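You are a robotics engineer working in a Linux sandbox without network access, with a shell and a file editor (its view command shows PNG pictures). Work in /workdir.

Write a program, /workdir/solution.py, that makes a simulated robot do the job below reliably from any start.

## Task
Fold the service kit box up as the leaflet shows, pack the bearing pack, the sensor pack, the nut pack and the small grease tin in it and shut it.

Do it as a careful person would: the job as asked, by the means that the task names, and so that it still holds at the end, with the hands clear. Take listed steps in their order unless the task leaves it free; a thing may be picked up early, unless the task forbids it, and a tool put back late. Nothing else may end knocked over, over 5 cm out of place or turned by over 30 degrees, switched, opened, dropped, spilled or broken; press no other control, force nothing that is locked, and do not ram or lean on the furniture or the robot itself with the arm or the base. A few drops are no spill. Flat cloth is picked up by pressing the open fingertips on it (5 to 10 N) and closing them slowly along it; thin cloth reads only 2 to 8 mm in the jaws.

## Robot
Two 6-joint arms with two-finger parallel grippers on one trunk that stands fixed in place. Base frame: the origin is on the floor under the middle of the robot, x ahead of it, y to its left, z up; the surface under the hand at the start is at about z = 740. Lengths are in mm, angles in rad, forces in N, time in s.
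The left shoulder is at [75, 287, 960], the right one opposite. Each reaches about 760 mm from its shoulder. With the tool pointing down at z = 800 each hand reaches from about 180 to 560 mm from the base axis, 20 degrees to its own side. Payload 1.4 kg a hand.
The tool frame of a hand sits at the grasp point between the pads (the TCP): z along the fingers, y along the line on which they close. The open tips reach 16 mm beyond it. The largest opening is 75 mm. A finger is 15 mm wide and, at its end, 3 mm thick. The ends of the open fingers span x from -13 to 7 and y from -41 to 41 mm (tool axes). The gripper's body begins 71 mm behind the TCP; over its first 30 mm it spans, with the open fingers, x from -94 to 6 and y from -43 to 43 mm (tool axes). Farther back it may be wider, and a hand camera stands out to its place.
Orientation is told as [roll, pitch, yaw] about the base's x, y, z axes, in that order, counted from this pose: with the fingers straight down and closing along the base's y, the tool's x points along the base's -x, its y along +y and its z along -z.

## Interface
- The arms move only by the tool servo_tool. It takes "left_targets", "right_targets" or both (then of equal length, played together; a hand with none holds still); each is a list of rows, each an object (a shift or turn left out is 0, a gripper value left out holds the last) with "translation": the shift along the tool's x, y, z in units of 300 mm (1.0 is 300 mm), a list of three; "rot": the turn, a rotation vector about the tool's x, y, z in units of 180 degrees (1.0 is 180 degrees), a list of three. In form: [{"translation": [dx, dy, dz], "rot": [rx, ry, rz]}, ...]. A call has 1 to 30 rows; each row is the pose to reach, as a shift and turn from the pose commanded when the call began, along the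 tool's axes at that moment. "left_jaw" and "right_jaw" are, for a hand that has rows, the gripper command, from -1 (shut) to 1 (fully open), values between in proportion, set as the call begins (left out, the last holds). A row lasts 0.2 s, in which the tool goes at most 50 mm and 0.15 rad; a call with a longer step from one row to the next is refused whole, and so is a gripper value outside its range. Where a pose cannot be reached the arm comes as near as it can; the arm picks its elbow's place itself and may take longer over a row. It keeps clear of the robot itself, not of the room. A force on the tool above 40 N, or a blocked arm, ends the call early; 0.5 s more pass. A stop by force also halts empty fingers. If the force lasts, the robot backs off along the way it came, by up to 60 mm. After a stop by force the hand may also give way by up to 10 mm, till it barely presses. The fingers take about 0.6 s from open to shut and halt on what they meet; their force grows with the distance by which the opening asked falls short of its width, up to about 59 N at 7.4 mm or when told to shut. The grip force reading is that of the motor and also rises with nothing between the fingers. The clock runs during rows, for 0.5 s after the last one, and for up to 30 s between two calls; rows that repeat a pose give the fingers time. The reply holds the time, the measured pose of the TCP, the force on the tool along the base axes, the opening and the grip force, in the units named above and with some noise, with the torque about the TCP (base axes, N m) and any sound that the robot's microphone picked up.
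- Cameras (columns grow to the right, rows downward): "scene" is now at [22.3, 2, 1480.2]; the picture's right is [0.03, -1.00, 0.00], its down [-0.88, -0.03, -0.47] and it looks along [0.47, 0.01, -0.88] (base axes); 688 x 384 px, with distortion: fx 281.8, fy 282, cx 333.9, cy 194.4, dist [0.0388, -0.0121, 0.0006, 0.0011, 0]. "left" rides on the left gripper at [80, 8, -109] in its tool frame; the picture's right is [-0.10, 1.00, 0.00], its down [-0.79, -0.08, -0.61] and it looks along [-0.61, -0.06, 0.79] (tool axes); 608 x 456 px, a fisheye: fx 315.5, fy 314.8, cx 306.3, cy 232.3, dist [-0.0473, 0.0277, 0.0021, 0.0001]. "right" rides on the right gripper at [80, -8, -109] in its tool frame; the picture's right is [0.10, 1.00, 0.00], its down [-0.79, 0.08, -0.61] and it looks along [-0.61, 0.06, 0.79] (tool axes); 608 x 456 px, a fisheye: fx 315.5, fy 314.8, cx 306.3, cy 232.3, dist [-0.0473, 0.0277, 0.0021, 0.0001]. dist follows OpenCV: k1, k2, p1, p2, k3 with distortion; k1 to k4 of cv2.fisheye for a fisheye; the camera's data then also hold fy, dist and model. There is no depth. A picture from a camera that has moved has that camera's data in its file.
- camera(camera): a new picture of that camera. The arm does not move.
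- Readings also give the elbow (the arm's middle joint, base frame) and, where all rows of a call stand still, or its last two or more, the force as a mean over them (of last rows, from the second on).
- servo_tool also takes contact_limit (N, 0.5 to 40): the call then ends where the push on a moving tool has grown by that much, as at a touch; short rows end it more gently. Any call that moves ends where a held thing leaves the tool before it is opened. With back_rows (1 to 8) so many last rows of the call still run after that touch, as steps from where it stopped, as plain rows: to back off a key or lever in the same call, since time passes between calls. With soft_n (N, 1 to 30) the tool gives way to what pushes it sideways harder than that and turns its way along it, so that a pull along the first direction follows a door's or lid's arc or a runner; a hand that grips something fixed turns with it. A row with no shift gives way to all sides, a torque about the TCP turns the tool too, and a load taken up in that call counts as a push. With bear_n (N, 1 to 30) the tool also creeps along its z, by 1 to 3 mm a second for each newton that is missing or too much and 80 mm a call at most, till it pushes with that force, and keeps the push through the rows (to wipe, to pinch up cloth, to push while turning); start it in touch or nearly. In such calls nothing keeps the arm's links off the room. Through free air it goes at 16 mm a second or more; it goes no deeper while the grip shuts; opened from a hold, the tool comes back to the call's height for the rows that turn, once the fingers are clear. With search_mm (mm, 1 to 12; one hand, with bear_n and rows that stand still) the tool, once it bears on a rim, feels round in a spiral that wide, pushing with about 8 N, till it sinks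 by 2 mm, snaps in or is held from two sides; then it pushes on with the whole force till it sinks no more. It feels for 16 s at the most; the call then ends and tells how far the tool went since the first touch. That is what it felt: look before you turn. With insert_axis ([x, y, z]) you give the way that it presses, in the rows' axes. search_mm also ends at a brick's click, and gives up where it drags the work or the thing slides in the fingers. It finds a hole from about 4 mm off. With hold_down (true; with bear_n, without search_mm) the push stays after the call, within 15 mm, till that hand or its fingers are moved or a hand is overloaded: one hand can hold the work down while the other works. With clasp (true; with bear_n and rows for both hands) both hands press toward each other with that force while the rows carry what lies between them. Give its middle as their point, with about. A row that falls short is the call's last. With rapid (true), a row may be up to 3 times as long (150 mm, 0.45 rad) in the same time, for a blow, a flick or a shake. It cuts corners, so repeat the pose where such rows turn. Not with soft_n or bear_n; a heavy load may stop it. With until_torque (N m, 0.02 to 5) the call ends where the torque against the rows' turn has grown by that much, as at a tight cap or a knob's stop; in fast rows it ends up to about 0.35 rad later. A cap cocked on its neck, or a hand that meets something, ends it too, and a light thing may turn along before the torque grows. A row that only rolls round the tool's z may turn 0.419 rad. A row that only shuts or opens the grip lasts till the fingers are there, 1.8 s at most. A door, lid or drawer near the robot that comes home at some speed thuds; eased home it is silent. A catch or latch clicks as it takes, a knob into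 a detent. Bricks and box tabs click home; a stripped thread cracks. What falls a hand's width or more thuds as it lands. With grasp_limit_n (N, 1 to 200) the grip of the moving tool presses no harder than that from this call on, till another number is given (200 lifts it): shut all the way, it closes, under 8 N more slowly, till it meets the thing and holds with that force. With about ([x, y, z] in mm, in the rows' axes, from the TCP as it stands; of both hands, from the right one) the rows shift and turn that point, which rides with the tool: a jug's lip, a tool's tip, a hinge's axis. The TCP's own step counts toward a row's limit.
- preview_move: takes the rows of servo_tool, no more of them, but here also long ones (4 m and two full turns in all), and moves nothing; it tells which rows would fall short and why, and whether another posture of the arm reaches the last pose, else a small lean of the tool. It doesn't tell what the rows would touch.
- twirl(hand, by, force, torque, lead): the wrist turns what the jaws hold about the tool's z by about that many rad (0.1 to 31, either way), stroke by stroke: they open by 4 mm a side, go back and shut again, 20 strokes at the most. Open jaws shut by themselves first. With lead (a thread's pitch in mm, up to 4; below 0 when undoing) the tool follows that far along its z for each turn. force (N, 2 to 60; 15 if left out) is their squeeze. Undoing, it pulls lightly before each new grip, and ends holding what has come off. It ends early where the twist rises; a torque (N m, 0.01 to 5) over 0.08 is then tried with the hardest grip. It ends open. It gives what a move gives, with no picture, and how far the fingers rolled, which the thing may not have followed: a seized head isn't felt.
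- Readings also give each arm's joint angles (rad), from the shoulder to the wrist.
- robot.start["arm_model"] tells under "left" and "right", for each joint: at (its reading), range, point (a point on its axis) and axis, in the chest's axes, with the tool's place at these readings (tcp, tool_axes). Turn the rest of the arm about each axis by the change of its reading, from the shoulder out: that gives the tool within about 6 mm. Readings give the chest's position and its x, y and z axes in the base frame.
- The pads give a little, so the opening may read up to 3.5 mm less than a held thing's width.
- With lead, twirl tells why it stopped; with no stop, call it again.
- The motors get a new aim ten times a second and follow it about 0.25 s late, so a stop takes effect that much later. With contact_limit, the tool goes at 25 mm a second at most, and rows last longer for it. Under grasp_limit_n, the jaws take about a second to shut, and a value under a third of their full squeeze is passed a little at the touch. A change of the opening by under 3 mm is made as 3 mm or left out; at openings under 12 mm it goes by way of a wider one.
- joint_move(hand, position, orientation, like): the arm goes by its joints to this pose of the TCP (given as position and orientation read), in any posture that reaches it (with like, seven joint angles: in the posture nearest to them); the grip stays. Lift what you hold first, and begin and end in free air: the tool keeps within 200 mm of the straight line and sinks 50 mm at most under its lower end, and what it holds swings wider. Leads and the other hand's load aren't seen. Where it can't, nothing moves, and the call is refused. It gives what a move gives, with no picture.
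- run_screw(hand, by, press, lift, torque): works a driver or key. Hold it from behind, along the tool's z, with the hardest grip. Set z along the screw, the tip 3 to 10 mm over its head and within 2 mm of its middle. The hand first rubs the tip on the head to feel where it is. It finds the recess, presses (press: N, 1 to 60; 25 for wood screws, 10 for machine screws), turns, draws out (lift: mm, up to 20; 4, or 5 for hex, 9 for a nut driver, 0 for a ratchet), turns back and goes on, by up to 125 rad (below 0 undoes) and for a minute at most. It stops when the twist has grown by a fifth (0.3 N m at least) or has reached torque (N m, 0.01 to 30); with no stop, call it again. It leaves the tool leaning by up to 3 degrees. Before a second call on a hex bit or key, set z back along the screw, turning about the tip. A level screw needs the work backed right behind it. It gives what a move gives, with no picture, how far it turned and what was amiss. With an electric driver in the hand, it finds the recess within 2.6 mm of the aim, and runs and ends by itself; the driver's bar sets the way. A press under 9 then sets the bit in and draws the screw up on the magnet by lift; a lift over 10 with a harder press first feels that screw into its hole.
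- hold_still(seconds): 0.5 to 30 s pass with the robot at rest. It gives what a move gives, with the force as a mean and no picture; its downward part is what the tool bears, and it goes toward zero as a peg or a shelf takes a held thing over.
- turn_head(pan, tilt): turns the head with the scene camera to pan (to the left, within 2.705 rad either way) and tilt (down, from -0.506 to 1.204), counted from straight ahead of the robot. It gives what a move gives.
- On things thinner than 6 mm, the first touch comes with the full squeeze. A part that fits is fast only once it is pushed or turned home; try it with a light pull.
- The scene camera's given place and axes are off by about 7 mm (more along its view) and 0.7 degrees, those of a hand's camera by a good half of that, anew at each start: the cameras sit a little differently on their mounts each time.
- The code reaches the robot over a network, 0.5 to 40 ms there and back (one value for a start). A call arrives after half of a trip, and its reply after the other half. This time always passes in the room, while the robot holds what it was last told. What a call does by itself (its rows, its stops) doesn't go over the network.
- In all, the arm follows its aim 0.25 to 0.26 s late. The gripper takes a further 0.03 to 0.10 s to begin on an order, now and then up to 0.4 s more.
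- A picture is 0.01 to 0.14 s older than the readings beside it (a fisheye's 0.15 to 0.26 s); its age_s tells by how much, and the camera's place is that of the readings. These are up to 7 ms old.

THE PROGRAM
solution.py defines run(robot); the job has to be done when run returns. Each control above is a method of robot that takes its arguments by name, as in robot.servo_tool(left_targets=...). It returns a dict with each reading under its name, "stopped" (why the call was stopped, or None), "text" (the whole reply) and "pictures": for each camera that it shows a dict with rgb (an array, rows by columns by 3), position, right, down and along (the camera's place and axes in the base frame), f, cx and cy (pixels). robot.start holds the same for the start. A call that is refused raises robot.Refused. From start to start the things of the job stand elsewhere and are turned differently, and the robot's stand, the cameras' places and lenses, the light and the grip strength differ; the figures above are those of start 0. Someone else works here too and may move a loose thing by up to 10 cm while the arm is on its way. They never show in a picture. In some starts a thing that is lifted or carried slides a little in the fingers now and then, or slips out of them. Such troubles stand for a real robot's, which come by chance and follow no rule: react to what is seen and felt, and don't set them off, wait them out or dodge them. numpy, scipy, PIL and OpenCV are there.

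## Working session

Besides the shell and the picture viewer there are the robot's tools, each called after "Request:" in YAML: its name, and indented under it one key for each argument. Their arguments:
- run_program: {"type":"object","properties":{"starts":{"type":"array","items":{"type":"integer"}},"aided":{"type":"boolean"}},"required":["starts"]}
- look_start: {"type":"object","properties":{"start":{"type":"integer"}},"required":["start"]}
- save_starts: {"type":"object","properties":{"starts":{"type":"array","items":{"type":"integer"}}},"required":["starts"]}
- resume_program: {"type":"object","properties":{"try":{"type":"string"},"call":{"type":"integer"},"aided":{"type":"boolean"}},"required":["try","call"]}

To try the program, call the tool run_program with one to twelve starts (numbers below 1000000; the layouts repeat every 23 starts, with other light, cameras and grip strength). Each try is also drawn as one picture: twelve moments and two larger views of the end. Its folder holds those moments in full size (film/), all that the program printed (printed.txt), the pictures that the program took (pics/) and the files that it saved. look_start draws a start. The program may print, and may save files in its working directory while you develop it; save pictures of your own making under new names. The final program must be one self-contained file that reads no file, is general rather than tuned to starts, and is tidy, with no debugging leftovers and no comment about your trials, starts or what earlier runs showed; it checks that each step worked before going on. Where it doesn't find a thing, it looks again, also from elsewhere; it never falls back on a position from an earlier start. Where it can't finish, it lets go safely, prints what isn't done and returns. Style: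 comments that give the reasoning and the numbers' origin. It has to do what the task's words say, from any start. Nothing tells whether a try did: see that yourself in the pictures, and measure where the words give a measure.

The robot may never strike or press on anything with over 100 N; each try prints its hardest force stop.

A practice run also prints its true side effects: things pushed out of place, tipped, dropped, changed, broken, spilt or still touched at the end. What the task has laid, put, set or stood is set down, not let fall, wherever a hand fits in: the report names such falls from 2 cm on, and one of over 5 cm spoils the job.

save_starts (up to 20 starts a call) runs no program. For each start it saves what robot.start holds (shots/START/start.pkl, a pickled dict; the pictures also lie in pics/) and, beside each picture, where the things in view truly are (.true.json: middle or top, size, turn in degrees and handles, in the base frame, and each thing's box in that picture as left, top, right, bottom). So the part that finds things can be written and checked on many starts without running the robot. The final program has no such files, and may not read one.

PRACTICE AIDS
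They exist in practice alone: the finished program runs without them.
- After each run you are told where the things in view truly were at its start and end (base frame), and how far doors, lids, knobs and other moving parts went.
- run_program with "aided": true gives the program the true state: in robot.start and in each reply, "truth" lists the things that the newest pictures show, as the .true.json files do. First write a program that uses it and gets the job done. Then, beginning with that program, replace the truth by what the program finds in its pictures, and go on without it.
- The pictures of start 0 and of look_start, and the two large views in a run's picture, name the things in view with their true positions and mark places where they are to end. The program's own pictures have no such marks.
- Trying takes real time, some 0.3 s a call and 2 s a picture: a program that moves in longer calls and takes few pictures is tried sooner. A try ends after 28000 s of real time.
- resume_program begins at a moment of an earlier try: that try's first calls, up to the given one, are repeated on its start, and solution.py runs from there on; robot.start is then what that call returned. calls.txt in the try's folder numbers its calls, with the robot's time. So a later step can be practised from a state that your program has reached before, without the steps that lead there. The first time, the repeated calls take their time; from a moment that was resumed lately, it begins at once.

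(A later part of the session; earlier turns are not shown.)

```bash
cd /workdir; cat src/d_space.py
```

```text
# ---------------------------------------------------------------- keeping clear

class Step:
    """A key of a hand, with its opening, the box as it then is, and the panels that its fingers may touch.

    The hand gets there at `speed` (mm/s) and `spin` (degrees/s), and stays for `hold` seconds. With `grip` (N) the
    fingers shut on the way; `opening` then is the width that they are expected to stop at. Along `steer` the key's
    force is only a guess, to be corrected by where the hand gets to. An `exact` step is corrected till the hand is
    there; at one that `weighs`, the force is read, and what it has in excess is taken off the next steps' pressing.
    """

    def __init__(self, key, opening, box, touching=(), speed=60, spin=35, grip=None, hold=0, steer=None, exact=False, weighs=False):
        self.key, self.opening, self.box, self.touching = key, opening, box, list(touching)
        self.speed, self.spin, self.grip, self.hold = speed, spin, grip, hold
        self.steer, self.exact, self.weighs = steer, exact, weighs

    def runs_into(self, other):
        """Whether the next step may follow in the same move."""
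        return (not (self.hold or self.exact or self.weighs) and other.steer is None and (self.grip or other.opening == self.opening)
                and (other.speed, other.spin, other.grip) == (self.speed, self.spin, self.grip))


def drawn_out(step, way, box=None):
    """The step that has the fingers drawn back along their length."""
    return Step(step.key.shifted(-way * step.key.pose[:3, 2]), step.opening, box or step.box)


def self_clearance(balls, other):
    """The gap beyond what the robot itself insists on: 30 mm to its trunk, 22 between the hands, 62 between the links."""
    least = trunk_gap(balls) - 30
    if other is None:
        return least
    return min(least, ball_gap(*(b + (b > 30) * (0, 0, 0, 20) for b in (balls, other))) - 22)


class Space:
    def __init__(self, arms, eyes):
        self.arms, self.eyes = arms, eyes
        self.grip = dict.fromkeys(HANDS, 200)
        self.chance = np.random.default_rng(0)

    def body(self, hand):
        return arm_balls(hand, self.arms.goal[hand], self.arms.opening(hand))

    def clearance(self, hand, q, pose, opening, box, touching=(), other=None):
        """The least gap between an arm and all else, beyond the margin that each thing needs."""
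        balls = arm_balls(hand, q, opening)
        least = self_clearance(balls, other)
        tool = hand_balls(hand, opening)
        balls[:len(tool)] = place_balls(pose, tool)
        fingers = 2 * len(FINGER)
        gaps = np.vstack([box.gaps(balls), balls[:, 2] - balls[:, 3] - TABLE, self.eyes.other_gaps(balls)])
        gaps[np.append(among(touching), ["table" in touching, False]), :len(tool) if "body" in touching else fingers] = np.inf
        return min(least, gaps[:, :fingers].min() - 2, gaps[:, fingers:].min() - 8)

    def postures(self, hand, key):
        """The motor angles for a key, those that are aimed at to get its force, and the room to the limits."""
        q, room = self.arms.joints_for(hand, key.pose)
        if room < 0 or not key.force.any():
            return q, q, room
        aim = q + joint_torques(hand, q, key.force, key.point) / STIFFNESS
        return q, aim, min(room, joint_room(aim) + 0.04, 0.5 - abs(aim - q).max())

    def ease(self, hand, steps, other=None, at_least=0):
        """How comfortably a hand can do these steps: 0 just about, 45 at best; None if worse than at_least."""
        joints, reach, clear = [], 25, 20
        for step in steps:
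            q, aim, room = self.postures(hand, step.key)
            reach = min(reach, 100 * room - 4)
            if reach < 0 or reach + clear < at_least or (joints and abs(q - joints[-1][0]).max() > 2):
                return None
            joints.append((q, aim))
        for (q, aim), step in zip(joints, steps):
            clear = min(clear, self.clearance(hand, q, step.key.pose, step.opening, step.box, step.touching, other))
            if aim is not q:
                # The robot judges its own body's safety by the aim.
                clear = min(clear, self_clearance(arm_balls(hand, aim, step.opening), other))
            if clear < 0 or reach + clear < at_least:
                return None
        return reach + clear

    def choose(self, hand, options, plan, other=None, merit=-np.inf):
        """Of the options (cost, arguments of plan), the best one's steps, arguments and merit; None if none has this merit."""
        best = None
        for cost, arguments in sorted(options, key=lambda option: option[0]):
            if 45 - cost <= merit:
                break
            steps = plan(*arguments)
            ease = self.ease(hand, steps, other, merit + cost)
            if ease is not None:
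                merit = ease - cost
                best = steps, arguments, merit
        return best

    def swept(self, hand, steps):
        return np.vstack([arm_balls(hand, q, step.opening) for step in steps
                          for q in self.postures(hand, step.key)[:1 + step.key.force.any()]])

    def route(self, hand, goal, opening):
        """Joint angles that lead clear of everything to the goal: straight, or by two trees that grow together."""
        start, other, errors = self.arms.goal[hand], self.body(OTHER[hand]), self.eyes.errors(hand)

        def gap(q):
            return self.clearance(hand, q, true_pose(hand, q, errors), opening, self.eyes.box, (), other)

        ends = [(q, gap(q)) for q in (start, goal)]

        def free(a, b):
            for s in self.chance.permutation(np.linspace(0, 1, int(abs(b - a).max() / 0.04) + 2)):
                q = a + (b - a) * s
                # The margin is 15 mm, but grows from what the two ends have: quickly, if such a way is to be found.
                if gap(q) < min(15, *(clear - 2 + (60 if attempt < 60 else 15) * abs(q - end).max() for end, clear in ends)):
                    return False
            return True

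        trees = [[start]], [[goal]]
        for attempt in range(400):
            first, second = trees[attempt % 2], trees[1 - attempt % 2]
            if attempt:
                lift = self.chance.uniform(0, 0.5) * np.array([0, -1, 0, 1, 0, 0])
                q = first[0][0] + (second[0][0] - first[0][0]) * self.chance.uniform(0, 0.6) + lift
                q = np.clip(q + self.chance.normal(0, 0.05 + attempt / 400, 6), Q_LOW + 0.05, Q_HIGH - 0.05)
                branch = min(first, key=lambda path: np.linalg.norm(path[-1] - q))
                if not free(branch[-1], q):
                    continue
                first.append(branch + [q])
            for branch in sorted(second, key=lambda path: np.linalg.norm(path[-1] - first[-1][-1]))[:2]:
                if free(first[-1][-1], branch[-1]):
                    path = (first[-1] + branch[::-1])[::-1 if attempt % 2 else 1]
                    short = [0]
                    while short[-1] < len(path) - 1:
                        short.append(next(i for i in range(len(path) - 1, 0, -1)
                                          if i == short[-1] + 1 or free(path[short[-1]], path[i])))
                    return [path[i] for i in short[1:]]
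        raise Trouble(f"the {hand} arm finds no free way")

    def travel(self, hand, pose, opening):
        """Take a hand through free air to a pose."""
        for _ in range(3):
            goal, room = self.arms.joints_for(hand, pose)
            if room < 0:
                raise Trouble(f"a pose is out of the {hand} arm's reach")
            path = self.route(hand, goal, max(opening, self.arms.opening(hand)))
            if self.arms.move_joints(hand, path, {hand: opening} if opening != self.arms.jaw[hand] else None):
                return
        raise Trouble(f"the {hand} arm is stopped on its way")

    def approach(self, hand, plan, arguments):
        """Go to where a plan begins and look: gives its steps for the box as the hand's own camera sees it."""
        before = self.eyes.box
        first = plan(before, *arguments)[0]
        self.travel(hand, first.key.pose, first.opening)
        self.confirm(hand, before.base)
        if max(abs(before.angles[name] - self.eyes.box.angles[name]) for name in CREASES) > 15:
            raise Trouble("the box is not folded as it was")
        return plan(self.eyes.box, *arguments)

    def confirm(self, hand, base):
        """Look with a hand's camera, and make sure that the box is still about there."""
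        self.eyes.glance(hand)
        shift, angle = separation(base, self.eyes.box.base)
        if self.eyes.lost or shift > 15 or angle > 0.1:
            raise Trouble("the box is not where it was")

    def withdraw(self, hand, way=55):
        """Stop pressing, let go, and draw the fingers out along their length, or else upward."""
        key = self.arms.aim(hand).pushing((0, 0, 0))
        holds = self.arms.jaw[hand] < self.arms.opening(hand) - 1.5
        self.arms.move(jaws={hand: min(self.arms.opening(hand) + 16, 75)} if holds else None, rest=4 if holds else 0, **{hand: key})
        for shift in (-way * key.pose[:3, 2], way * UP, way * unit(shoulder(hand) + 300 * UP - key.pose[:3, 3])):
            if self.arms.joints_for(hand, key.shifted(shift).pose)[1] > 0.02:
                return self.arms.move(**{hand: key.shifted(shift)})

    def perform(self, hand, steps):
        """Do steps, as many as may be in one move; True if none was stopped."""
        keys, extra, excess = [], 0.0, 0.0
        for step, following in zip(steps, steps[1:] + [None]):
            if step.steer is not None:
                extra = self.steer(hand, step, extra)
                continue
            keys.append(step.key.pushing(step.key.force + UP * np.clip(-step.key.force[2], 0, excess)))
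            jaw = 0 if step.grip else step.opening
            grip = step.grip or 200              # 200 N lifts the limit
            changes = abs(jaw - self.arms.jaw[hand]) > 1 or grip != self.grip[hand]
            if VERBOSE: following = None  # DEV
            if not changes and following and step.runs_into(following):
                continue
            self.grip[hand] = grip
            if not self.arms.move(step.speed, step.spin, {hand: jaw} if changes else None, grip if changes else None,
                                  (7 if step.grip else 3) if changes else 1, **{hand: keys}):
                return False
            keys = []
            if VERBOSE: self.eyes.note(f"step {steps.index(step)}", hand)  # DEV
            if step.weighs:
                # In a stiff posture a few mm of error make many newtons. The reading's friction accounts for 3 N.
                excess = np.clip(self.arms.reply[hand + "_contact_force"][2] + step.key.force[2] - 3, 0, 16)
                if excess: print(f"excess {excess:.0f}")  # DEV
            if step.exact:
                self.arms.settle(hand)
                if VERBOSE: self.eyes.note("exact", hand)  # DEV
            if step.hold:
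                self.arms.wait(step.hold)
                self.eyes.note("held", hand)  # DEV
        return True

    def steer(self, hand, step, extra):
        """Push with the step's force and `extra` newtons more; return the extra that it truly needs."""
        key, guess = step.key, step.key.force @ step.steer
        for pause in [0] + [step.hold / 3] * 3 * (step.hold > 0):
            self.arms.move(step.speed, step.spin, rest=1 + int(pause / ROW_TIME), **{hand: key.pushing(key.force + extra * step.steer)})
            lag = self.arms.lag(hand) @ step.steer
            give = 1000 * (joint_torques(hand, self.arms.goal[hand], step.steer, key.point) ** 2 / STIFFNESS).sum()
            if len(VERBOSE) > 1: self.eyes.note(f"steer {guess:.1f}{extra:+.1f} lag {lag:.1f} give {give:.1f}", hand)  # DEV
            extra = np.clip(extra + 0.7 * lag / max(give, 1), -guess, guess + 2)
        return extra

    def view(self, hand, target, wanted):
        """Bring a hand's camera to look at a point along about this direction; False if it cannot."""
        lens, now = self.eyes.belief.mount[hand][:3, 3], self.arms.pose(hand)
        gaze = unit((-0.35, 0, 0.94))          # in the tool's frame: just above the fingers in the picture

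        def plan(R, distance):
            return [Step(Key(frame(target - R @ (lens + distance * gaze), R)), 75, self.eyes.box)]

        options = [(np.degrees(np.arccos(np.clip(R @ gaze @ unit(wanted), -1, 1))) / 1.5 + 4 * separation(now, frame(R=R))[1] + (distance - 290) / 12,
                    (R, distance)) for _, R in leanings(np.eye(4), UP, 0) for distance in (290, 370, 470)]
        choice = self.choose(hand, options, plan)
        if choice is not None:
            self.make_room(hand, choice[0])
            self.travel(hand, choice[0][0].key.pose, 75)
        return choice is not None

    def make_room(self, hand, steps):
        if self_clearance(self.body(OTHER[hand]), self.swept(hand, steps[::2] + steps[-1:])) < 15:
            self.park(OTHER[hand])

    def park(self, hand):
        """Out to its own side, where it hides nothing from the head's camera and leaves the other arm room."""
        self.travel(hand, frame((300, -470 * SIGN[hand], 1000), axes(-UP, (-1, 0.6 * SIGN[hand], 0))), self.arms.jaw[hand])


def leanings(base, towards, tilt):
    """Tool orientations with their cost; free of cost is leaning the fingers by `tilt` degrees along `towards`."""
    wanted = unit(towards) * sin(tilt) - UP * cos(tilt)
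    options = []
    for lean, count in ((0, 1), (15, 6), (30, 12), (45, 12)):
        for around in np.arange(count) * 360 / count:
            z = np.array([sin(lean) * cos(around), sin(lean) * sin(around), -cos(lean)])
            cost = np.degrees(np.arccos(np.clip(z @ wanted, -1, 1))) / 3
            options += [(cost, base[:3, :3] @ axes(z, (cos(roll), sin(roll), 0))) for roll in range(0, 360, 45)]
    return options
```

```bash
cd /workdir; cat src/g_job.py
```

```text
# ---------------------------------------------------------------- the job

# Where the box may be put for a work: y and yaw (degrees), the best first. Worked out from the arms' reach and
# joint limits, so that one place serves as many works in a row as can be.
FAR_SIDE = [(70, 26), (120, 25), (60, 35), (160, 20), (0, 20), (160, 35)]
FRONT = [(55, -12), (45, -22), (20, -10), (20, -22), (65, -24), (0, 0), (60, -34), (-20, -10)]
FAR_WING = [(30, 20), (0, 28), (60, 28), (0, 10), (30, 38)]
NEAR_WING = [(20, -10), (0, 0), (0, -20), (40, 10)]
LID = [(30, 10), (30, 20), (0, 0), (80, 0), (30, -15)]
PACKING = [(-40, -10), (0, 0), (-80, -10), (80, 10), (140, 10)]
ELSEWHERE = [(y, yaw) for yaw in (0, 15, -15, 32, -32) for y in (0, 70, -50, 140)]
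ENOUGH = 5                         # the merit from which a work is done where the box lies


class Job:
    def __init__(self, robot):
        self.robot, self.eyes = robot, Eyes(robot)
        self.arms = self.eyes.arms
        self.space = Space(self.arms, self.eyes)
        self.surveyed, self.locked, self.attempts = False, False, Counter()

    def count(self, what, most):
        self.attempts[what] += 1
        if self.attempts[what] > most:
            raise Defeat(f"the {what} has not worked")

    def clear_view(self):
        for hand in HANDS:
            self.space.park(hand)

    def find_blank(self):
        self.clear_view()
        for pan, tilt in ((0.12, 1.1), (0.4, 1.0), (-0.3, 1.0), (0.1, 0.8)):
            self.arms.take(self.robot.turn_head(pan=pan, tilt=tilt))
            if self.eyes.survey():
                break
        else:
            raise Defeat("the flat box is not to be seen")
        # Two views from each hand teach the filter most of that arm's errors.
        for hand in HANDS:
            for wanted in ((0.4, 0, -1), (-0.3, 0.5 * SIGN[hand], -1)):
                if self.space.view(hand, self.eyes.box.base[:3, 3], wanted):
                    self.eyes.glance(hand)
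            self.space.park(hand)
        self.eyes.map_table(self.eyes.glance("scene"))
        self.surveyed = True

    def find_item(self, item):
        """Look for an item with the head, and then with the hands: where it was, and all over the table."""
        eyes, last, item.pose = self.eyes, item.pose, None
        self.clear_view()
        if eyes.find_items(eyes.glance("scene"), [item]):
            return
        spots = [last[:3, 3]] if last is not None else []
        spots += [eyes.box.base[:3, 3]] * self.locked + [(x, y, TABLE) for y in (-120, -330, 100, 330) for x in (380, 600)]
        for spot in spots:
            hand = "right" if spot[1] < 50 else "left"
            if self.space.view(hand, np.array(spot), (0.3, 0, -1)) and eyes.find_items(eyes.glance(hand), [item]):
                return
        raise Defeat(f"the {item.name} is not to be found")

    def inspect(self, *cameras):
        """Look at the box till its place and the angles of the creases last worked on are clear."""
        eyes = self.eyes
        for camera in cameras:
            eyes.glance(camera)
        if eyes.doubts or eyes.lost:
            eyes.glance("scene")
        for turn_number in range(4):
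            if eyes.lost:
                self.clear_view()
                eyes.glance("scene")
            if not eyes.doubts and not eyes.lost:
                return
            C = eyes.box.crease(next(iter(eyes.doubts), "front"))
            hand = OTHER[cameras[-1]] if turn_number % 2 else cameras[-1]
            way = C[:3, 1] * np.sign(C[:3, 1] @ (C[:3, 3] - shoulder(hand))) * (1, 1, 0)
            if self.space.view(hand, C[:3, 3], (way if turn_number < 2 else -0.3 * way) - UP):
                eyes.glance(hand)
        eyes.doubts.clear()

    def assign(self, work, box, at_least=-np.inf):
        """How a work is best done: merit, hand, its arguments, and those of the other hand's hold; None if it cannot be."""
        space, plan = self.space, partial(work.plan, box)
        # A work that has failed is tried in another of the good ways.
        spread = 12 * (self.attempts[str(work)] > 0 and not isinstance(work, Drag))
        options = dict.fromkeys(HANDS, [(cost + space.chance.uniform(0, spread), arguments) for cost, arguments in work.options(self.eyes, box)])
        choices = {hand: space.choose(hand, options[hand], plan, None, at_least) for hand in HANDS}
        for _ in range(8):
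            hand = max(HANDS, key=lambda hand: choices[hand][2] if choices[hand] else -np.inf)
            if choices[hand] is None:
                break
            steps, arguments, merit = choices[hand]
            if work.spots is None:
                return merit, hand, arguments, None
            holds, meanwhile = work.holds(self.eyes, box, steps, OTHER[hand])
            hold = space.choose(OTHER[hand], holds, partial(work.hold_plan, box), space.swept(hand, meanwhile))
            if hold is not None:
                return merit, hand, arguments, hold[1]
            options[hand] = [option for option in options[hand] if option[1] is not arguments]
            choices[hand] = space.choose(hand, options[hand], plan, None, at_least)
        return None

    def carry_out(self, work, merit, hand, arguments, hold):
        space, eyes, other = self.space, self.eyes, OTHER[hand]
        print(f"== {work}: {hand} {merit:.0f}", [(a if isinstance(a, str) else round(a)) if np.isscalar(a) else a[:, 2].round(1).tolist() for a in arguments], hold and hold[0], f"call {self.robot.n}")  # DEV
        self.count(str(work), 24 if isinstance(work, Drag) else 8)
        before, begun = eyes.box, False
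        try:
            if hold is None:
                space.make_room(hand, work.plan(before, *arguments))
            else:
                space.make_room(other, work.hold_plan(before, *hold))
                space.perform(other, space.approach(other, work.hold_plan, hold))
            steps, begun = space.approach(hand, work.plan, arguments), True
            if not work.act(space, hand, steps):
                raise Trouble("the hand was stopped")
        except Trouble as trouble:
            print(f"{work}: {trouble}")
            space.withdraw(hand)
        if hold is not None:
            space.withdraw(other, 80)          # from the floor to well above the walls
        if begun:
            eyes.expect(work.outcome(before), steps[-1].box.base if isinstance(work, Drag) else None)
        self.locked = self.locked or work.locked
        self.inspect(*((hand,) if hold is None else (other, hand)))
        for item in eyes.items.values():
            if item.packed:
                item.pose = eyes.box.base @ inverse(before.base) @ item.pose

    def place_for(self, good_places, judge, merit=-np.inf):
        """A place for the box at which `judge` finds a way of more than this merit; None if there is none."""
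        eyes, best, tried = self.eyes, None, set()
        # The arms are cramped nearer than x = 405: the box goes there only to keep off the leaflet.
        for places, nearest in product((good_places, ELSEWHERE), (405, 370, 335)):
            for y, yaw in places if merit < 2 * ENOUGH else ():
                x = next(x for x in range(nearest, 600, 5) if on_map(eyes.from_edge, [(x, y)])[0] > 100 or x > 590)
                if merit < 2 * ENOUGH and (x, y, yaw) not in tried:
                    tried.add((x, y, yaw))
                    goal = on_table(x, y, np.radians(yaw))
                    gaps = [on_map(eyes.to_leaflet, np.argwhere(footprint(box)) * CELL + MAP_CORNER).min() for box in way_to(eyes.box, goal)]
                    with eyes.without(*eyes.items.values()):
                        choice = min(gaps) >= min(gaps[0] - 4, 5) and judge(eyes.box.but(base=goal), merit)
                    if choice:
                        merit, best = choice[0], goal
        return best

    def move_box(self, goal):
        eyes = self.eyes
        taken = np.any([footprint(box) for box in way_to(eyes.box, goal)], 0)
        if not self.locked:
            # The flat front's corners, 203 mm from the floor's middle, will swing about all the places in FRONT.
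            taken |= np.hypot(MAP[..., 0] - goal[0, 3], np.minimum(MAP[..., 1] - FRONT[0][0], 0)) < 203
        room = distance_to(taken) - 20
        for item in eyes.items.values():
            if item.pose is None:
                self.find_item(item)
        for item in sorted(eyes.items.values(), key=lambda item: item.pose[1, 3]):
            while not item.packed and on_map(room, apply(item.pose, item.rim(0))).min() < -8:
                self.put_aside(item, room)
        for _ in range(4):
            drag = Drag(goal)
            choice = self.assign(drag, eyes.box)
            if choice is None:
                raise Defeat("the box cannot be moved to where the arms reach it")
            self.carry_out(drag, *choice)
            shift, angle = separation(goal, eyes.box.base)
            if shift < 12 and angle < 0.08:
                return

    def advance(self, works):
        """Do the one of these works that suits best as the box lies, or else move the box for the first."""
        choices = [(self.assign(work, self.eyes.box), work) for work in works]
        choice, work = max(choices, key=lambda entry: entry[0][0] if entry[0] else -np.inf)
        if (choice is None or choice[0] < ENOUGH) and max(self.eyes.box.angles[side] for side in SIDES) > 55:
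            place = self.place_for(works[0].places, partial(self.assign, works[0]), choice[0] + ENOUGH if choice else -np.inf)
            if place is not None:
                self.count(f"placing for the {works[0]}", 4)
                return self.move_box(place)
        if choice is None:
            raise Defeat(f"the arms have no way to do the {works[0]}")
        self.carry_out(work, *choice)

    def folds_left(self):
        """The works that may come next, by the leaflet's steps and the angles that the creases have kept."""
        angle = self.eyes.box.angles

        def upright(name, least, places):
            # At 17 degrees an edge is well enough off the table for a finger to push it; 12 may do.
            if angle[name] < (17 if self.attempts[str(Pinch(name))] < 2 else 12):
                return [Pinch(name, places)]
            return [] if angle[name] >= least else [Sweep(name, places)]

        if not self.locked:
            # The ears of a side that leans out by 15 degrees stand so high that the inner wall jams on them.
            sides = [work for end in "+-" if max(angle["front ear" + end], angle["back ear" + end]) < 30
                     for work in upright("side" + end, 77, FAR_SIDE)]
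            def ear(name, places):
                return [Twist(name, places)] * int(angle[name] < 70)

            # The inner wall's edge is got off the table before the front ears stand in the gripper's way.
            edge = [Pinch("top", FAR_SIDE)] * int(angle["front"] + angle["top"] + angle["inner"] < 15)
            ears = ear("back ear+", FAR_SIDE) + (edge or ear("front ear-", FAR_SIDE) + ear("front ear+", FRONT)) + ear("back ear-", FRONT)
            return sides or ears or [Roll("inner wall", FRONT) if angle["front"] > 27 else Sweep("front", FRONT)]
        if angle["back"] < 15:
            # The wings and the flap can only be got off the table while the lid still lies on it.
            # A wing that leans out by more than 5 degrees would land on its side wall.
            return (upright("wing-", 85, NEAR_WING) + upright("flap", 13, LID) + upright("wing+", 85, FAR_WING)) or [Lift("back", LID)]
        return [Bend("flap", LID)] if angle["flap"] < 55 else []

    def choose_carry(self, item, pose, goals, box, merit=-np.inf):
        """The best way to move an item from a pose to one of the goals: merit, hand, grasp and goal; None if none has this merit."""
        space, best = self.space, None
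        with self.eyes.without(item):
            picks = [(space.ease(hand, pick_plan(box, pose, *grasp)), cost, hand, grasp) for hand in HANDS for cost, grasp in grasps(item)]
            tried = Counter()
            for ease, cost, hand, grasp in sorted((pick for pick in picks if pick[0] is not None), key=lambda pick: pick[1] - pick[0]):
                # Grasps of the same lean and width lead to the same poses at the goals: two of each kind are enough.
                kind = hand, round(grasp[0].pose[2, 0], 2), grasp[1]
                tried[kind] += 1
                if ease - cost > merit and tried[kind] <= 2:
                    put = space.choose(hand, [(extra + cost, (goal,)) for extra, goal in goals], partial(put_plan, box, pose, *grasp), None, merit)
                    if put is not None:
                        merit = min(put[2], ease - cost)
                        best = merit, hand, grasp, put[1][0]
        return best

    def sight(self, item, hand, steps):
        """Go to where these steps begin and look at an item from there; True if it still lies about where it did."""
        before = item.pose
        self.space.make_room(hand, steps)
        self.space.travel(hand, steps[0].key.pose, 75)
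        self.follow(item, hand)
        item.pose = item.turned_like(before)
        shift, angle = separation(before, item.pose)
        return shift < 25 and angle < 0.35 and np.allclose(self.arms.key[hand].pose, steps[0].key.pose, atol=5)

    def follow(self, item, hand):
        if not self.eyes.find_items(self.eyes.glance(hand), [item], 150):
            self.find_item(item)

    def carry(self, item, goals):
        """Try to take an item to the best of these places; False if none is within reach as it lies."""
        space, eyes, arms = self.space, self.eyes, self.arms
        choice = self.choose_carry(item, item.pose, goals, eyes.box)
        if choice is None:
            return False
        self.count(f"carrying of the {item.name}", 10)
        _, hand, grasp, goal = choice
        print(f"== carry {item.name}: {hand} z {grasp[0].pose[:3, 2].round(2)} {item.pose[:2, 3]} -> {goal[:3, 3]} call {self.robot.n}")  # DEV
        planned_for = eyes.box.base
        try:
            if not self.sight(item, hand, pick_plan(eyes.box, item.pose, *grasp) + put_plan(eyes.box, item.pose, *grasp, goal)):
                return True
            arms.carrying = space.perform(hand, pick_plan(eyes.box, item.pose, *grasp))
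            eyes.note("grasp", hand)  # DEV
            if not arms.carrying or abs(arms.opening(hand) - grasp[1]) > 7 or not space.perform(hand, put_plan(eyes.box, item.pose, *grasp, goal)[:-LOWERING]):
                raise Trouble("it is not held")
            if goal[2, 3] > TABLE:
                eyes.glance(hand)
                goal = eyes.box.base @ inverse(planned_for) @ goal
            if not space.perform(hand, put_plan(eyes.box, item.pose, *grasp, goal)[-LOWERING:]):
                raise Trouble("it is not set down")
            item.pose = goal
        except Trouble as trouble:
            print(f"{item.name}: {trouble}")
            space.withdraw(hand, 90)
        arms.carrying = False
        self.follow(item, hand)
        return True

    def rake(self, item):
        """Draw an item nearer that lies too far away to be grasped."""
        space, eyes = self.space, self.eyes
        self.count(f"fetching of the {item.name}", 14)
        options = {hand: rakes(item, eyes, hand) for hand in HANDS}
        plan = partial(rake_plan, eyes.box, item.pose)
        with eyes.without(item):
            choices = [(space.choose(hand, options[hand], plan), hand) for hand in HANDS]
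        choice, hand = max(choices, key=lambda entry: entry[0][2] if entry[0] else -np.inf)
        if choice is None:
            raise Defeat(f"the {item.name} is out of reach")
        print(f"== rake {item.name}: {hand} {choice[2]:.0f} {choice[1][0].T[[0, 2]].round(2).tolist()} {item.pose[:2, 3]} by {choice[1][1]} over {choice[1][3]} call {self.robot.n}")  # DEV
        if self.sight(item, hand, choice[0]):
            space.perform(hand, rake_plan(eyes.box, item.pose, *choice[1]))
            self.follow(item, hand)

    def put_aside(self, item, room):
        if not self.carry(item, spare_places(item, self.eyes, room)):
            self.rake(item)

    def pack(self, item):
        eyes, pose = self.eyes, item.pose
        if pose is None:
            return self.find_item(item)
        goals = slots(item, eyes)
        if self.carry(item, goals):
            return

        def judge(box, merit):
            return self.choose_carry(item, pose, [(cost, box.base @ inverse(eyes.box.base) @ goal) for cost, goal in goals], box, merit)

        # A grasp that reaches beyond 560 mm is too slanted for the box, and the item is brought nearer. Else the box is.
        near = min(np.linalg.norm((pose[:3, 3] - shoulder(hand))[:2]) for hand in HANDS) < 560
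        place = self.place_for(PACKING, judge) if near and self.attempts[f"placing for the {item.name}"] < 2 else None
        if place is None:
            return self.put_aside(item, distance_to(footprint(eyes.box)) - 40)
        self.count(f"placing for the {item.name}", 2)
        self.move_box(place)

    def is_shut(self):
        angle = self.eyes.box.angles
        # Only its flap, jammed inside the front wall, keeps the lid down: without that it springs back by 60 degrees.
        return angle["back"] > 80 and angle["back"] + angle["lid"] > 174

    def next_step(self):
        """Do the next thing that the scene calls for; False when there is none left."""
        loose = [self.eyes.items[name] for name in SLOTS if not self.eyes.items[name].packed]
        if not self.surveyed:
            self.find_blank()
        elif self.eyes.lost:
            self.count("finding of the box", 6)
            self.inspect(HANDS[self.attempts["finding of the box"] % 2])
        elif self.is_shut() and not loose:
            self.clear_view()
            return False
        elif self.folds_left():
            self.advance(self.folds_left())
        elif loose:
            self.pack(loose[0])
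        else:
            self.advance([Shut("lid", LID)])
        return True

    def let_go(self):
        for hand in HANDS:
            with suppress(Trouble):
                self.space.withdraw(hand)
        self.arms.carrying = False

    def undone(self):
        tasks = ["folding the box"] * (not self.locked or bool(self.folds_left()))
        tasks += [f"packing the {name}" for name, item in self.eyes.items.items() if not item.packed]
        return tasks + ["shutting the lid"] * (not self.is_shut())

    def run(self):
        while True:
            try:
                if not self.next_step():
                    return
            except Trouble as trouble:
                # Trouble between two works, on an arm's way: both hands back off before the next try.
                print(trouble)
                self.count("moving of the arms", 15)
                self.let_go()


def run(robot):
    job = Job(robot)
    try:
        job.run()
        print("The box is folded, packed and shut.")
    except Defeat as defeat:
        job.let_go()
        with suppress(Trouble):
            job.clear_view()
        print(f"Stopped, as {defeat}. Not done: {', '.join(job.undone()) or 'parking the arms'}.")
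```

```bash
cd /workdir; cat src/a_geom.py; cat dev/t2.py dev/dry.py
```

```text
import re
from collections import Counter, defaultdict
from contextlib import contextmanager, suppress
from functools import partial
from itertools import product

import cv2
import numpy as np
from scipy.spatial.transform import Rotation

HANDS = ("left", "right")
OTHER = {"left": "right", "right": "left"}
TABLE = 740.0                      # height of the table top, from the task
UP = np.array([0.0, 0.0, 1.0])


class Trouble(Exception):
    """A step did not work; it may be tried again."""


class Defeat(Exception):
    """The job cannot be finished."""


# ---------------------------------------------------------------- frames
# Poses are 4 x 4 matrices; lengths are in mm, and angles in the job's steps are in degrees.

def unit(v):
    v = np.asarray(v, float)
    return v / np.linalg.norm(v)


def rotation(vector):
    return cv2.Rodrigues(np.asarray(vector, float))[0]


def rotvec(R):
    return Rotation.from_matrix(R).as_rotvec()


def rx(a):
    c, s = np.cos(a), np.sin(a)
    return np.array([[1, 0, 0], [0, c, -s], [0, s, c]])


def ry(a):
    c, s = np.cos(a), np.sin(a)
    return np.array([[c, 0, s], [0, 1, 0], [-s, 0, c]])


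def rz(a):
    c, s = np.cos(a), np.sin(a)
    return np.array([[c, -s, 0], [s, c, 0], [0, 0, 1]])


def sin(degrees):
    return np.sin(np.radians(degrees))


def cos(degrees):
    return np.cos(np.radians(degrees))


def frame(p=(0, 0, 0), R=None):
    T = np.eye(4)
    T[:3, 3] = p
    if R is not None:
        T[:3, :3] = R
    return T


def inverse(T):
    return frame(-T[:3, :3].T @ T[:3, 3], T[:3, :3].T)


def apply(T, points):
    return np.asarray(points, float) @ T[:3, :3].T + T[:3, 3]


def turn(T, vectors):
    return np.asarray(vectors, float) @ T[:3, :3].T


def separation(A, B):
    """Distance (mm) and angle (rad) between two poses."""
    trace = np.sum(A[:3, :3] * B[:3, :3])
    return np.linalg.norm(A[:3, 3] - B[:3, 3]), np.arccos(np.clip((trace - 1) / 2, -1, 1))


def blend(A, B, s, about=(0, 0, 0)):
    """The pose at the fraction s from A to B; the point `about` of the tool goes straight."""
    R = A[:3, :3] @ rotation(s * rotvec(A[:3, :3].T @ B[:3, :3]))
    return frame((1 - s) * apply(A, about) + s * apply(B, about) - R @ about, R)


def axes(z, x):
    """The rotation whose z is given and whose x is as near to the given one as can be."""
    z = unit(z)
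    x = unit(np.asarray(x, float) - z * np.dot(x, z))
    return np.stack([x, np.cross(z, x), z], 1)


def raised(T, height):
    return frame((0, 0, height)) @ T


def on_table(x, y, yaw):
    return frame((x, y, TABLE), rz(yaw))


# ---------------------------------------------------------------- the arms
# Link lengths and joint ranges are those of robot.start["arm_model"], without its locked third joint.

DOWN = np.diag([-1.0, 1.0, -1.0])
SIGN = {"left": -1.0, "right": 1.0}
Q_LOW = np.array([-2.583, -1.536, 0.5, -1.536, 0.035, -2.059])       # the elbow is kept from stretching
Q_HIGH = np.array([3.019, 2.059, 3.054, 1.536, 3.107, 2.059])
TOOL = np.array([[0.0, 0, 1], [0, 1, 0], [-1, 0, 0]])
TIP = 16.0                         # the fingertips reach this far beyond the TCP


def shoulder(hand):
    return np.array([60, -300 * SIGN[hand], 960.0])


def links(hand, q):
    s = SIGN[hand]
    T1 = frame(shoulder(hand), rz(s * q[0]))
    T2 = T1 @ frame((20, 0, 0), ry(q[1]))
    T3 = T2 @ frame((0, 0, 264), ry(q[2] - np.pi / 2))
    T4 = T3 @ frame((245, 0, 60), ry(q[3]))
    T5 = T4 @ frame((73.9, 0, 0), rz(-s * (q[4] - np.pi / 2)))
    T6 = T5 @ frame((0, 0, 0), rx(s * q[5]))
    return T1, T2, T3, T4, T5, T6, T6 @ frame((166.4, 0, -44), TOOL)


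def forward(hand, q):
    return links(hand, q)[-1]


def joint_room(q):
    return min((q - Q_LOW).min(), (Q_HIGH - q).min())


def solve(hand, T):
    """Joint angles for a tool pose, and the room left to the nearest limit (below 0: out of reach)."""
    s = SIGN[hand]
    R = T[:3, :3]
    w = T[:3, 3] - 166.4 * R[:, 2] - 44 * R[:, 0] - shoulder(hand)
    pan = np.arctan2(w[1], w[0])
    M = rz(-pan) @ R @ TOOL.T
    swing = np.arcsin(np.clip(M[1, 0], -1, 1))
    pitch = np.arctan2(-M[2, 0], M[0, 0])
    roll = np.arctan2(-M[1, 2], M[1, 1])
    r, z = np.hypot(w[0], w[1]) - 20 - 73.9 * np.cos(pitch), w[2] + 73.9 * np.sin(pitch)
    forearm, span = np.hypot(245, 60), np.hypot(r, z)
    bend = np.arccos(np.clip((span ** 2 - 264 ** 2 - forearm ** 2) / (2 * 264 * forearm), -1, 1))
    lift = np.arctan2(r, z) - np.arctan2(forearm * np.sin(bend), 264 + forearm * np.cos(bend))
    elbow = bend + np.arctan2(60, 245)
    wrist = (pitch - lift - elbow + 1.5 * np.pi) % (2 * np.pi) - np.pi
    q = np.array([s * pan, lift, elbow, wrist, np.pi / 2 - s * swing, s * roll])
    return q, joint_room(q) - max(span - 264 - forearm, 0) / 100


def joint_axes(hand, L):
    s = SIGN[hand]
    return np.array([s * L[0][:3, 2], L[1][:3, 1], L[2][:3, 1], L[3][:3, 1], -s * L[4][:3, 2], s * L[5][:3, 0]])


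def joint_torques(hand, q, force, point):
    """Torques (N m) with which the joints exert this force at a point of the tool."""
    L = links(hand, q)
    arms = apply(L[6], point) - np.array([T[:3, 3] for T in L[:6]])
    return np.cross(joint_axes(hand, L), arms) @ force / 1000


def gravity_torques(hand, q):
    """Rough torques of the arm's own weight; only their pattern matters, their scale is fitted."""
    L = links(hand, q)
    A = joint_axes(hand, L)
    torques, moment, total = np.zeros(6), np.zeros(3), 0.0
    for j, centre, mass in ((5, (70, 0, 0), 0.9), (4, (0, 0, 0), 0.0), (3, (40, 0, 0), 0.5),
                            (2, (120, 0, 50), 1.0), (1, (0, 0, 130), 1.2)):
        moment = moment + mass * apply(L[j], centre)
        total += mass
        lever = moment - total * L[j][:3, 3]
        torques[j] = 9.81e-3 * (A[j, 1] * lever[0] - A[j, 0] * lever[1])
    return torques


def nudge(x):
    """A small motion: mm, and turns as mm at a lever of 200 mm."""
    return frame(x[:3], rotation(np.asarray(x[3:6]) / 200))


def bending(hand, q, errors):
    """What the joints truly add to the motors' angles: offsets, and sag under the arm's weight."""
    return (errors[:6] + gravity_torques(hand, q) * errors[6:12]) / 100


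def misplacement(hand, errors):
    S = frame(shoulder(hand))
    return S @ nudge(errors[12:18]) @ inverse(S)


def true_pose(hand, q, errors):
    """Where the tool is when the motors read q."""
    return misplacement(hand, errors) @ forward(hand, q + bending(hand, q, errors)) @ nudge(errors[18:24])


def motor_angles(hand, pose, errors):
    """Motor angles that truly bring the tool to this pose, and the room to their limits."""
    bent, room = solve(hand, inverse(misplacement(hand, errors)) @ pose @ inverse(nudge(errors[18:24])))
    if room < -0.1:
        return bent, room
    q = bent - bending(hand, bent - bending(hand, bent, errors), errors)
    return q, min(room + 0.1, joint_room(q))


def read_pose(reply, hand):
    return frame(reply[hand + "_position"], Rotation.from_euler("xyz", reply[hand + "_orientation"]).as_matrix() @ DOWN)


# ---------------------------------------------------------------- the arms' bulk, as balls (x, y, z, radius)

def string(a, b, radius, count):
    return [(*p, radius) for p in np.linspace(a, b, count)]


def finger_balls():
    """One finger with its pad at y = 0: a wedge, measured in the hand cameras' pictures."""
    balls = []
    for z, thick, back in ((14.5, 3, -6), (7, 4, -12), (0, 5.3, -18), (-8, 7, -23), (-16, 9, -29), (-28, 14.5, -37),
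                           (-42, 20, -47), (-56, 25, -66)):
        r = thick / 2
        balls += string((6 - r, r, z), (back + r, r, z), r, 3 if z > 5 else 4)
    return np.array(balls)


FINGER = finger_balls()
WRIST = np.array(string((0, -12, 0), (0, 12, 0), 33, 2) + string((20, 0, 30), (74, 0, 58), 31, 3))
FOREARM = np.array(string((0, 0, 0), (50, 0, 55), 42, 3) + string((80, 0, 60), (235, 0, 60), 33, 7))
UPPER_ARM = np.array(string((0, 0, 40), (0, 0, 240), 42, 6))
_hand_balls = {}


def hand_balls(hand, opening):
    """Fingers first, then the gripper's body, its motor and the camera on its stalk."""
    key = hand, round(opening)
    if key not in _hand_balls:
        finger = FINGER + (0, key[1] / 2, 0, 0)
        half, y = max(50, key[1] / 2 + 28) - 12, -8 * SIGN[hand]
        rest = [b for x in (-82, -57, -31, -5) for b in string((x, -half, -76), (x, half, -76), 12.5, 6)]
        rest += string((-44, 0, -105), (-44, 0, -180), 30, 4)
        rest += string((-10, y, -112), (65, y, -114), 10, 5) + [(88, y, -119, 24)]
        _hand_balls[key] = np.vstack([finger, finger * (1, -1, 1, 1), rest])
    return _hand_balls[key]


def place_balls(T, balls):
    return np.column_stack([apply(T, balls[:, :3]), balls[:, 3]])


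def arm_balls(hand, q, opening, tool=None):
    L = links(hand, q)
    return np.vstack([place_balls(L[6] if tool is None else tool, hand_balls(hand, opening)),
                      place_balls(L[3], WRIST), place_balls(L[2], FOREARM), place_balls(L[1], UPPER_ARM)])


def ball_gap(A, B):
    a, b = A[:, :3], B[:, :3]
    squares = (a * a).sum(1)[:, None] + (b * b).sum(1) - 2 * a @ b.T
    return (np.sqrt(np.maximum(squares, 0)) - A[:, 3, None] - B[:, 3]).min()


def trunk_gap(balls):
    """Gap to the plate that the arms stand on: it ends at x = 168, between z = 873 and 893."""
    balls = balls[:-len(UPPER_ARM)]
    d = np.column_stack([balls[:, 0] - 168, abs(balls[:, 2] - 883) - 10])
    return (np.linalg.norm(np.maximum(d, 0), axis=1) + np.minimum(d.max(1), 0) - balls[:, 3]).min()
from why import *
j=load('083_start24',431);e=j.eyes
for i in e.items.values(): i.pose=None
e.to_leaflet[:]=1000;e.from_edge[:]=1000
for place in [(405,30,20),(445,30,20),(450,0,0),(445,-20,-10),(405,50,-10),(370,30,20),(477,52,10)]:
    box=e.box.but({},on_table(place[0],place[1],np.radians(place[2])));t=time.time()
    c=j.assign(Lift('back'),box);d=j.assign(Bend('flap'),box.but({'back':45,'lid':3}))
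    print(place,c and (round(c[0]),c[1],c[2],c[3][0],c[3][1][:,2].round(1)),d and (round(d[0]),d[2]),round(time.time()-t))
show(j,Lift('back'),e.box,['left'],16)
"""Plan-only run of the whole job from the first snapshot of a run: dry.py run..."""
import sys,glob,time,os
from off import *
import off
OUT={'Pinch':lambda w:{'inner' if w.name=='top' else w.name:20},'Twist':lambda w:{w.name:87},'Roll':lambda w:{k:v[0] for k,v in LOCKED.items()},
 'Sweep':lambda w:{'front':{'front':48,'inner':22},'back':{'back':36,'lid':6}}.get(w.name,{w.name:84 if 'side' in w.name else 91}),
 'Lift':lambda w:{'back':45,'lid':3},'Bend':lambda w:{'flap':68,'back':25},'Shut':lambda w:{'back':88,'lid':93,'flap':87},'Drag':lambda w:{}}
def dry(run):
    call=min(int(f.split('_')[-1][:-4]) for f in glob.glob(f'/workdir/runs/{run}/state_*.pkl'))
    j=load(run,call);e=j.eyes;out=[];t0=time.time();off.snapshot=lambda job:None;off.print=lambda *a:None
    def carry_out(work,merit,hand,arguments,hold):
        j.count(str(work),24 if isinstance(work,Drag) else 8);k=type(work).__name__
        base=work.plan(e.box,*arguments)[-1].box.base if k=='Drag' else None
        for i in e.items.values():
            if i.packed and base is not None: i.pose=base@inverse(e.box.base)@i.pose
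        e.box=e.box.but(OUT[k](work),base);j.locked|=k=='Roll'
        out.append(f'[{base[0,3]:.0f},{base[1,3]:.0f},{np.degrees(np.arctan2(base[1,0],base[0,0])):.0f}]' if k=='Drag' else f'{k[0].lower()}{SHORT.get(work.name,"")}{merit:.0f}')
    def carry(item,goals):
        c=j.choose_carry(item,item.pose,goals,e.box)
        if c is None: return False
        c=c[1:]
        j.count(item.name,10);item.pose=c[2];item.packed=c[2][2,3]>TABLE;out.append(item.name[:2].upper()+'!'*int(item.packed));return True
    def sight(item,hand,steps): return True
    def perform(hand,steps): j.moved=steps[3].key.pose[:3,3]-steps[2].key.pose[:3,3]
    def follow(item,hand): item.pose=frame(j.moved*.8)@item.pose;out.append(f'rake-{item.name[:2]}{np.linalg.norm(j.moved):.0f}')
    def find_item(item): t=TRUTH[item.name];item.pose=on_table(*t['centre'][:2],np.radians(t['yaw']+90));out.append('find')
    j.find_item=find_item
    j.carry_out,j.carry,j.sight,j.space.perform,j.follow,j.clear_view=carry_out,carry,sight,perform,follow,lambda:None
    try: j.run()
    except Defeat as d: out.append(f'DEFEAT {d}')
    return f'{run} {time.time()-t0:.0f}s: '+' '.join(out)
if __name__=='__main__':
    from multiprocessing import Pool
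    with Pool(2) as pool:
        for r in pool.imap(dry,sys.argv[1:]): say(r,flush=True)
```

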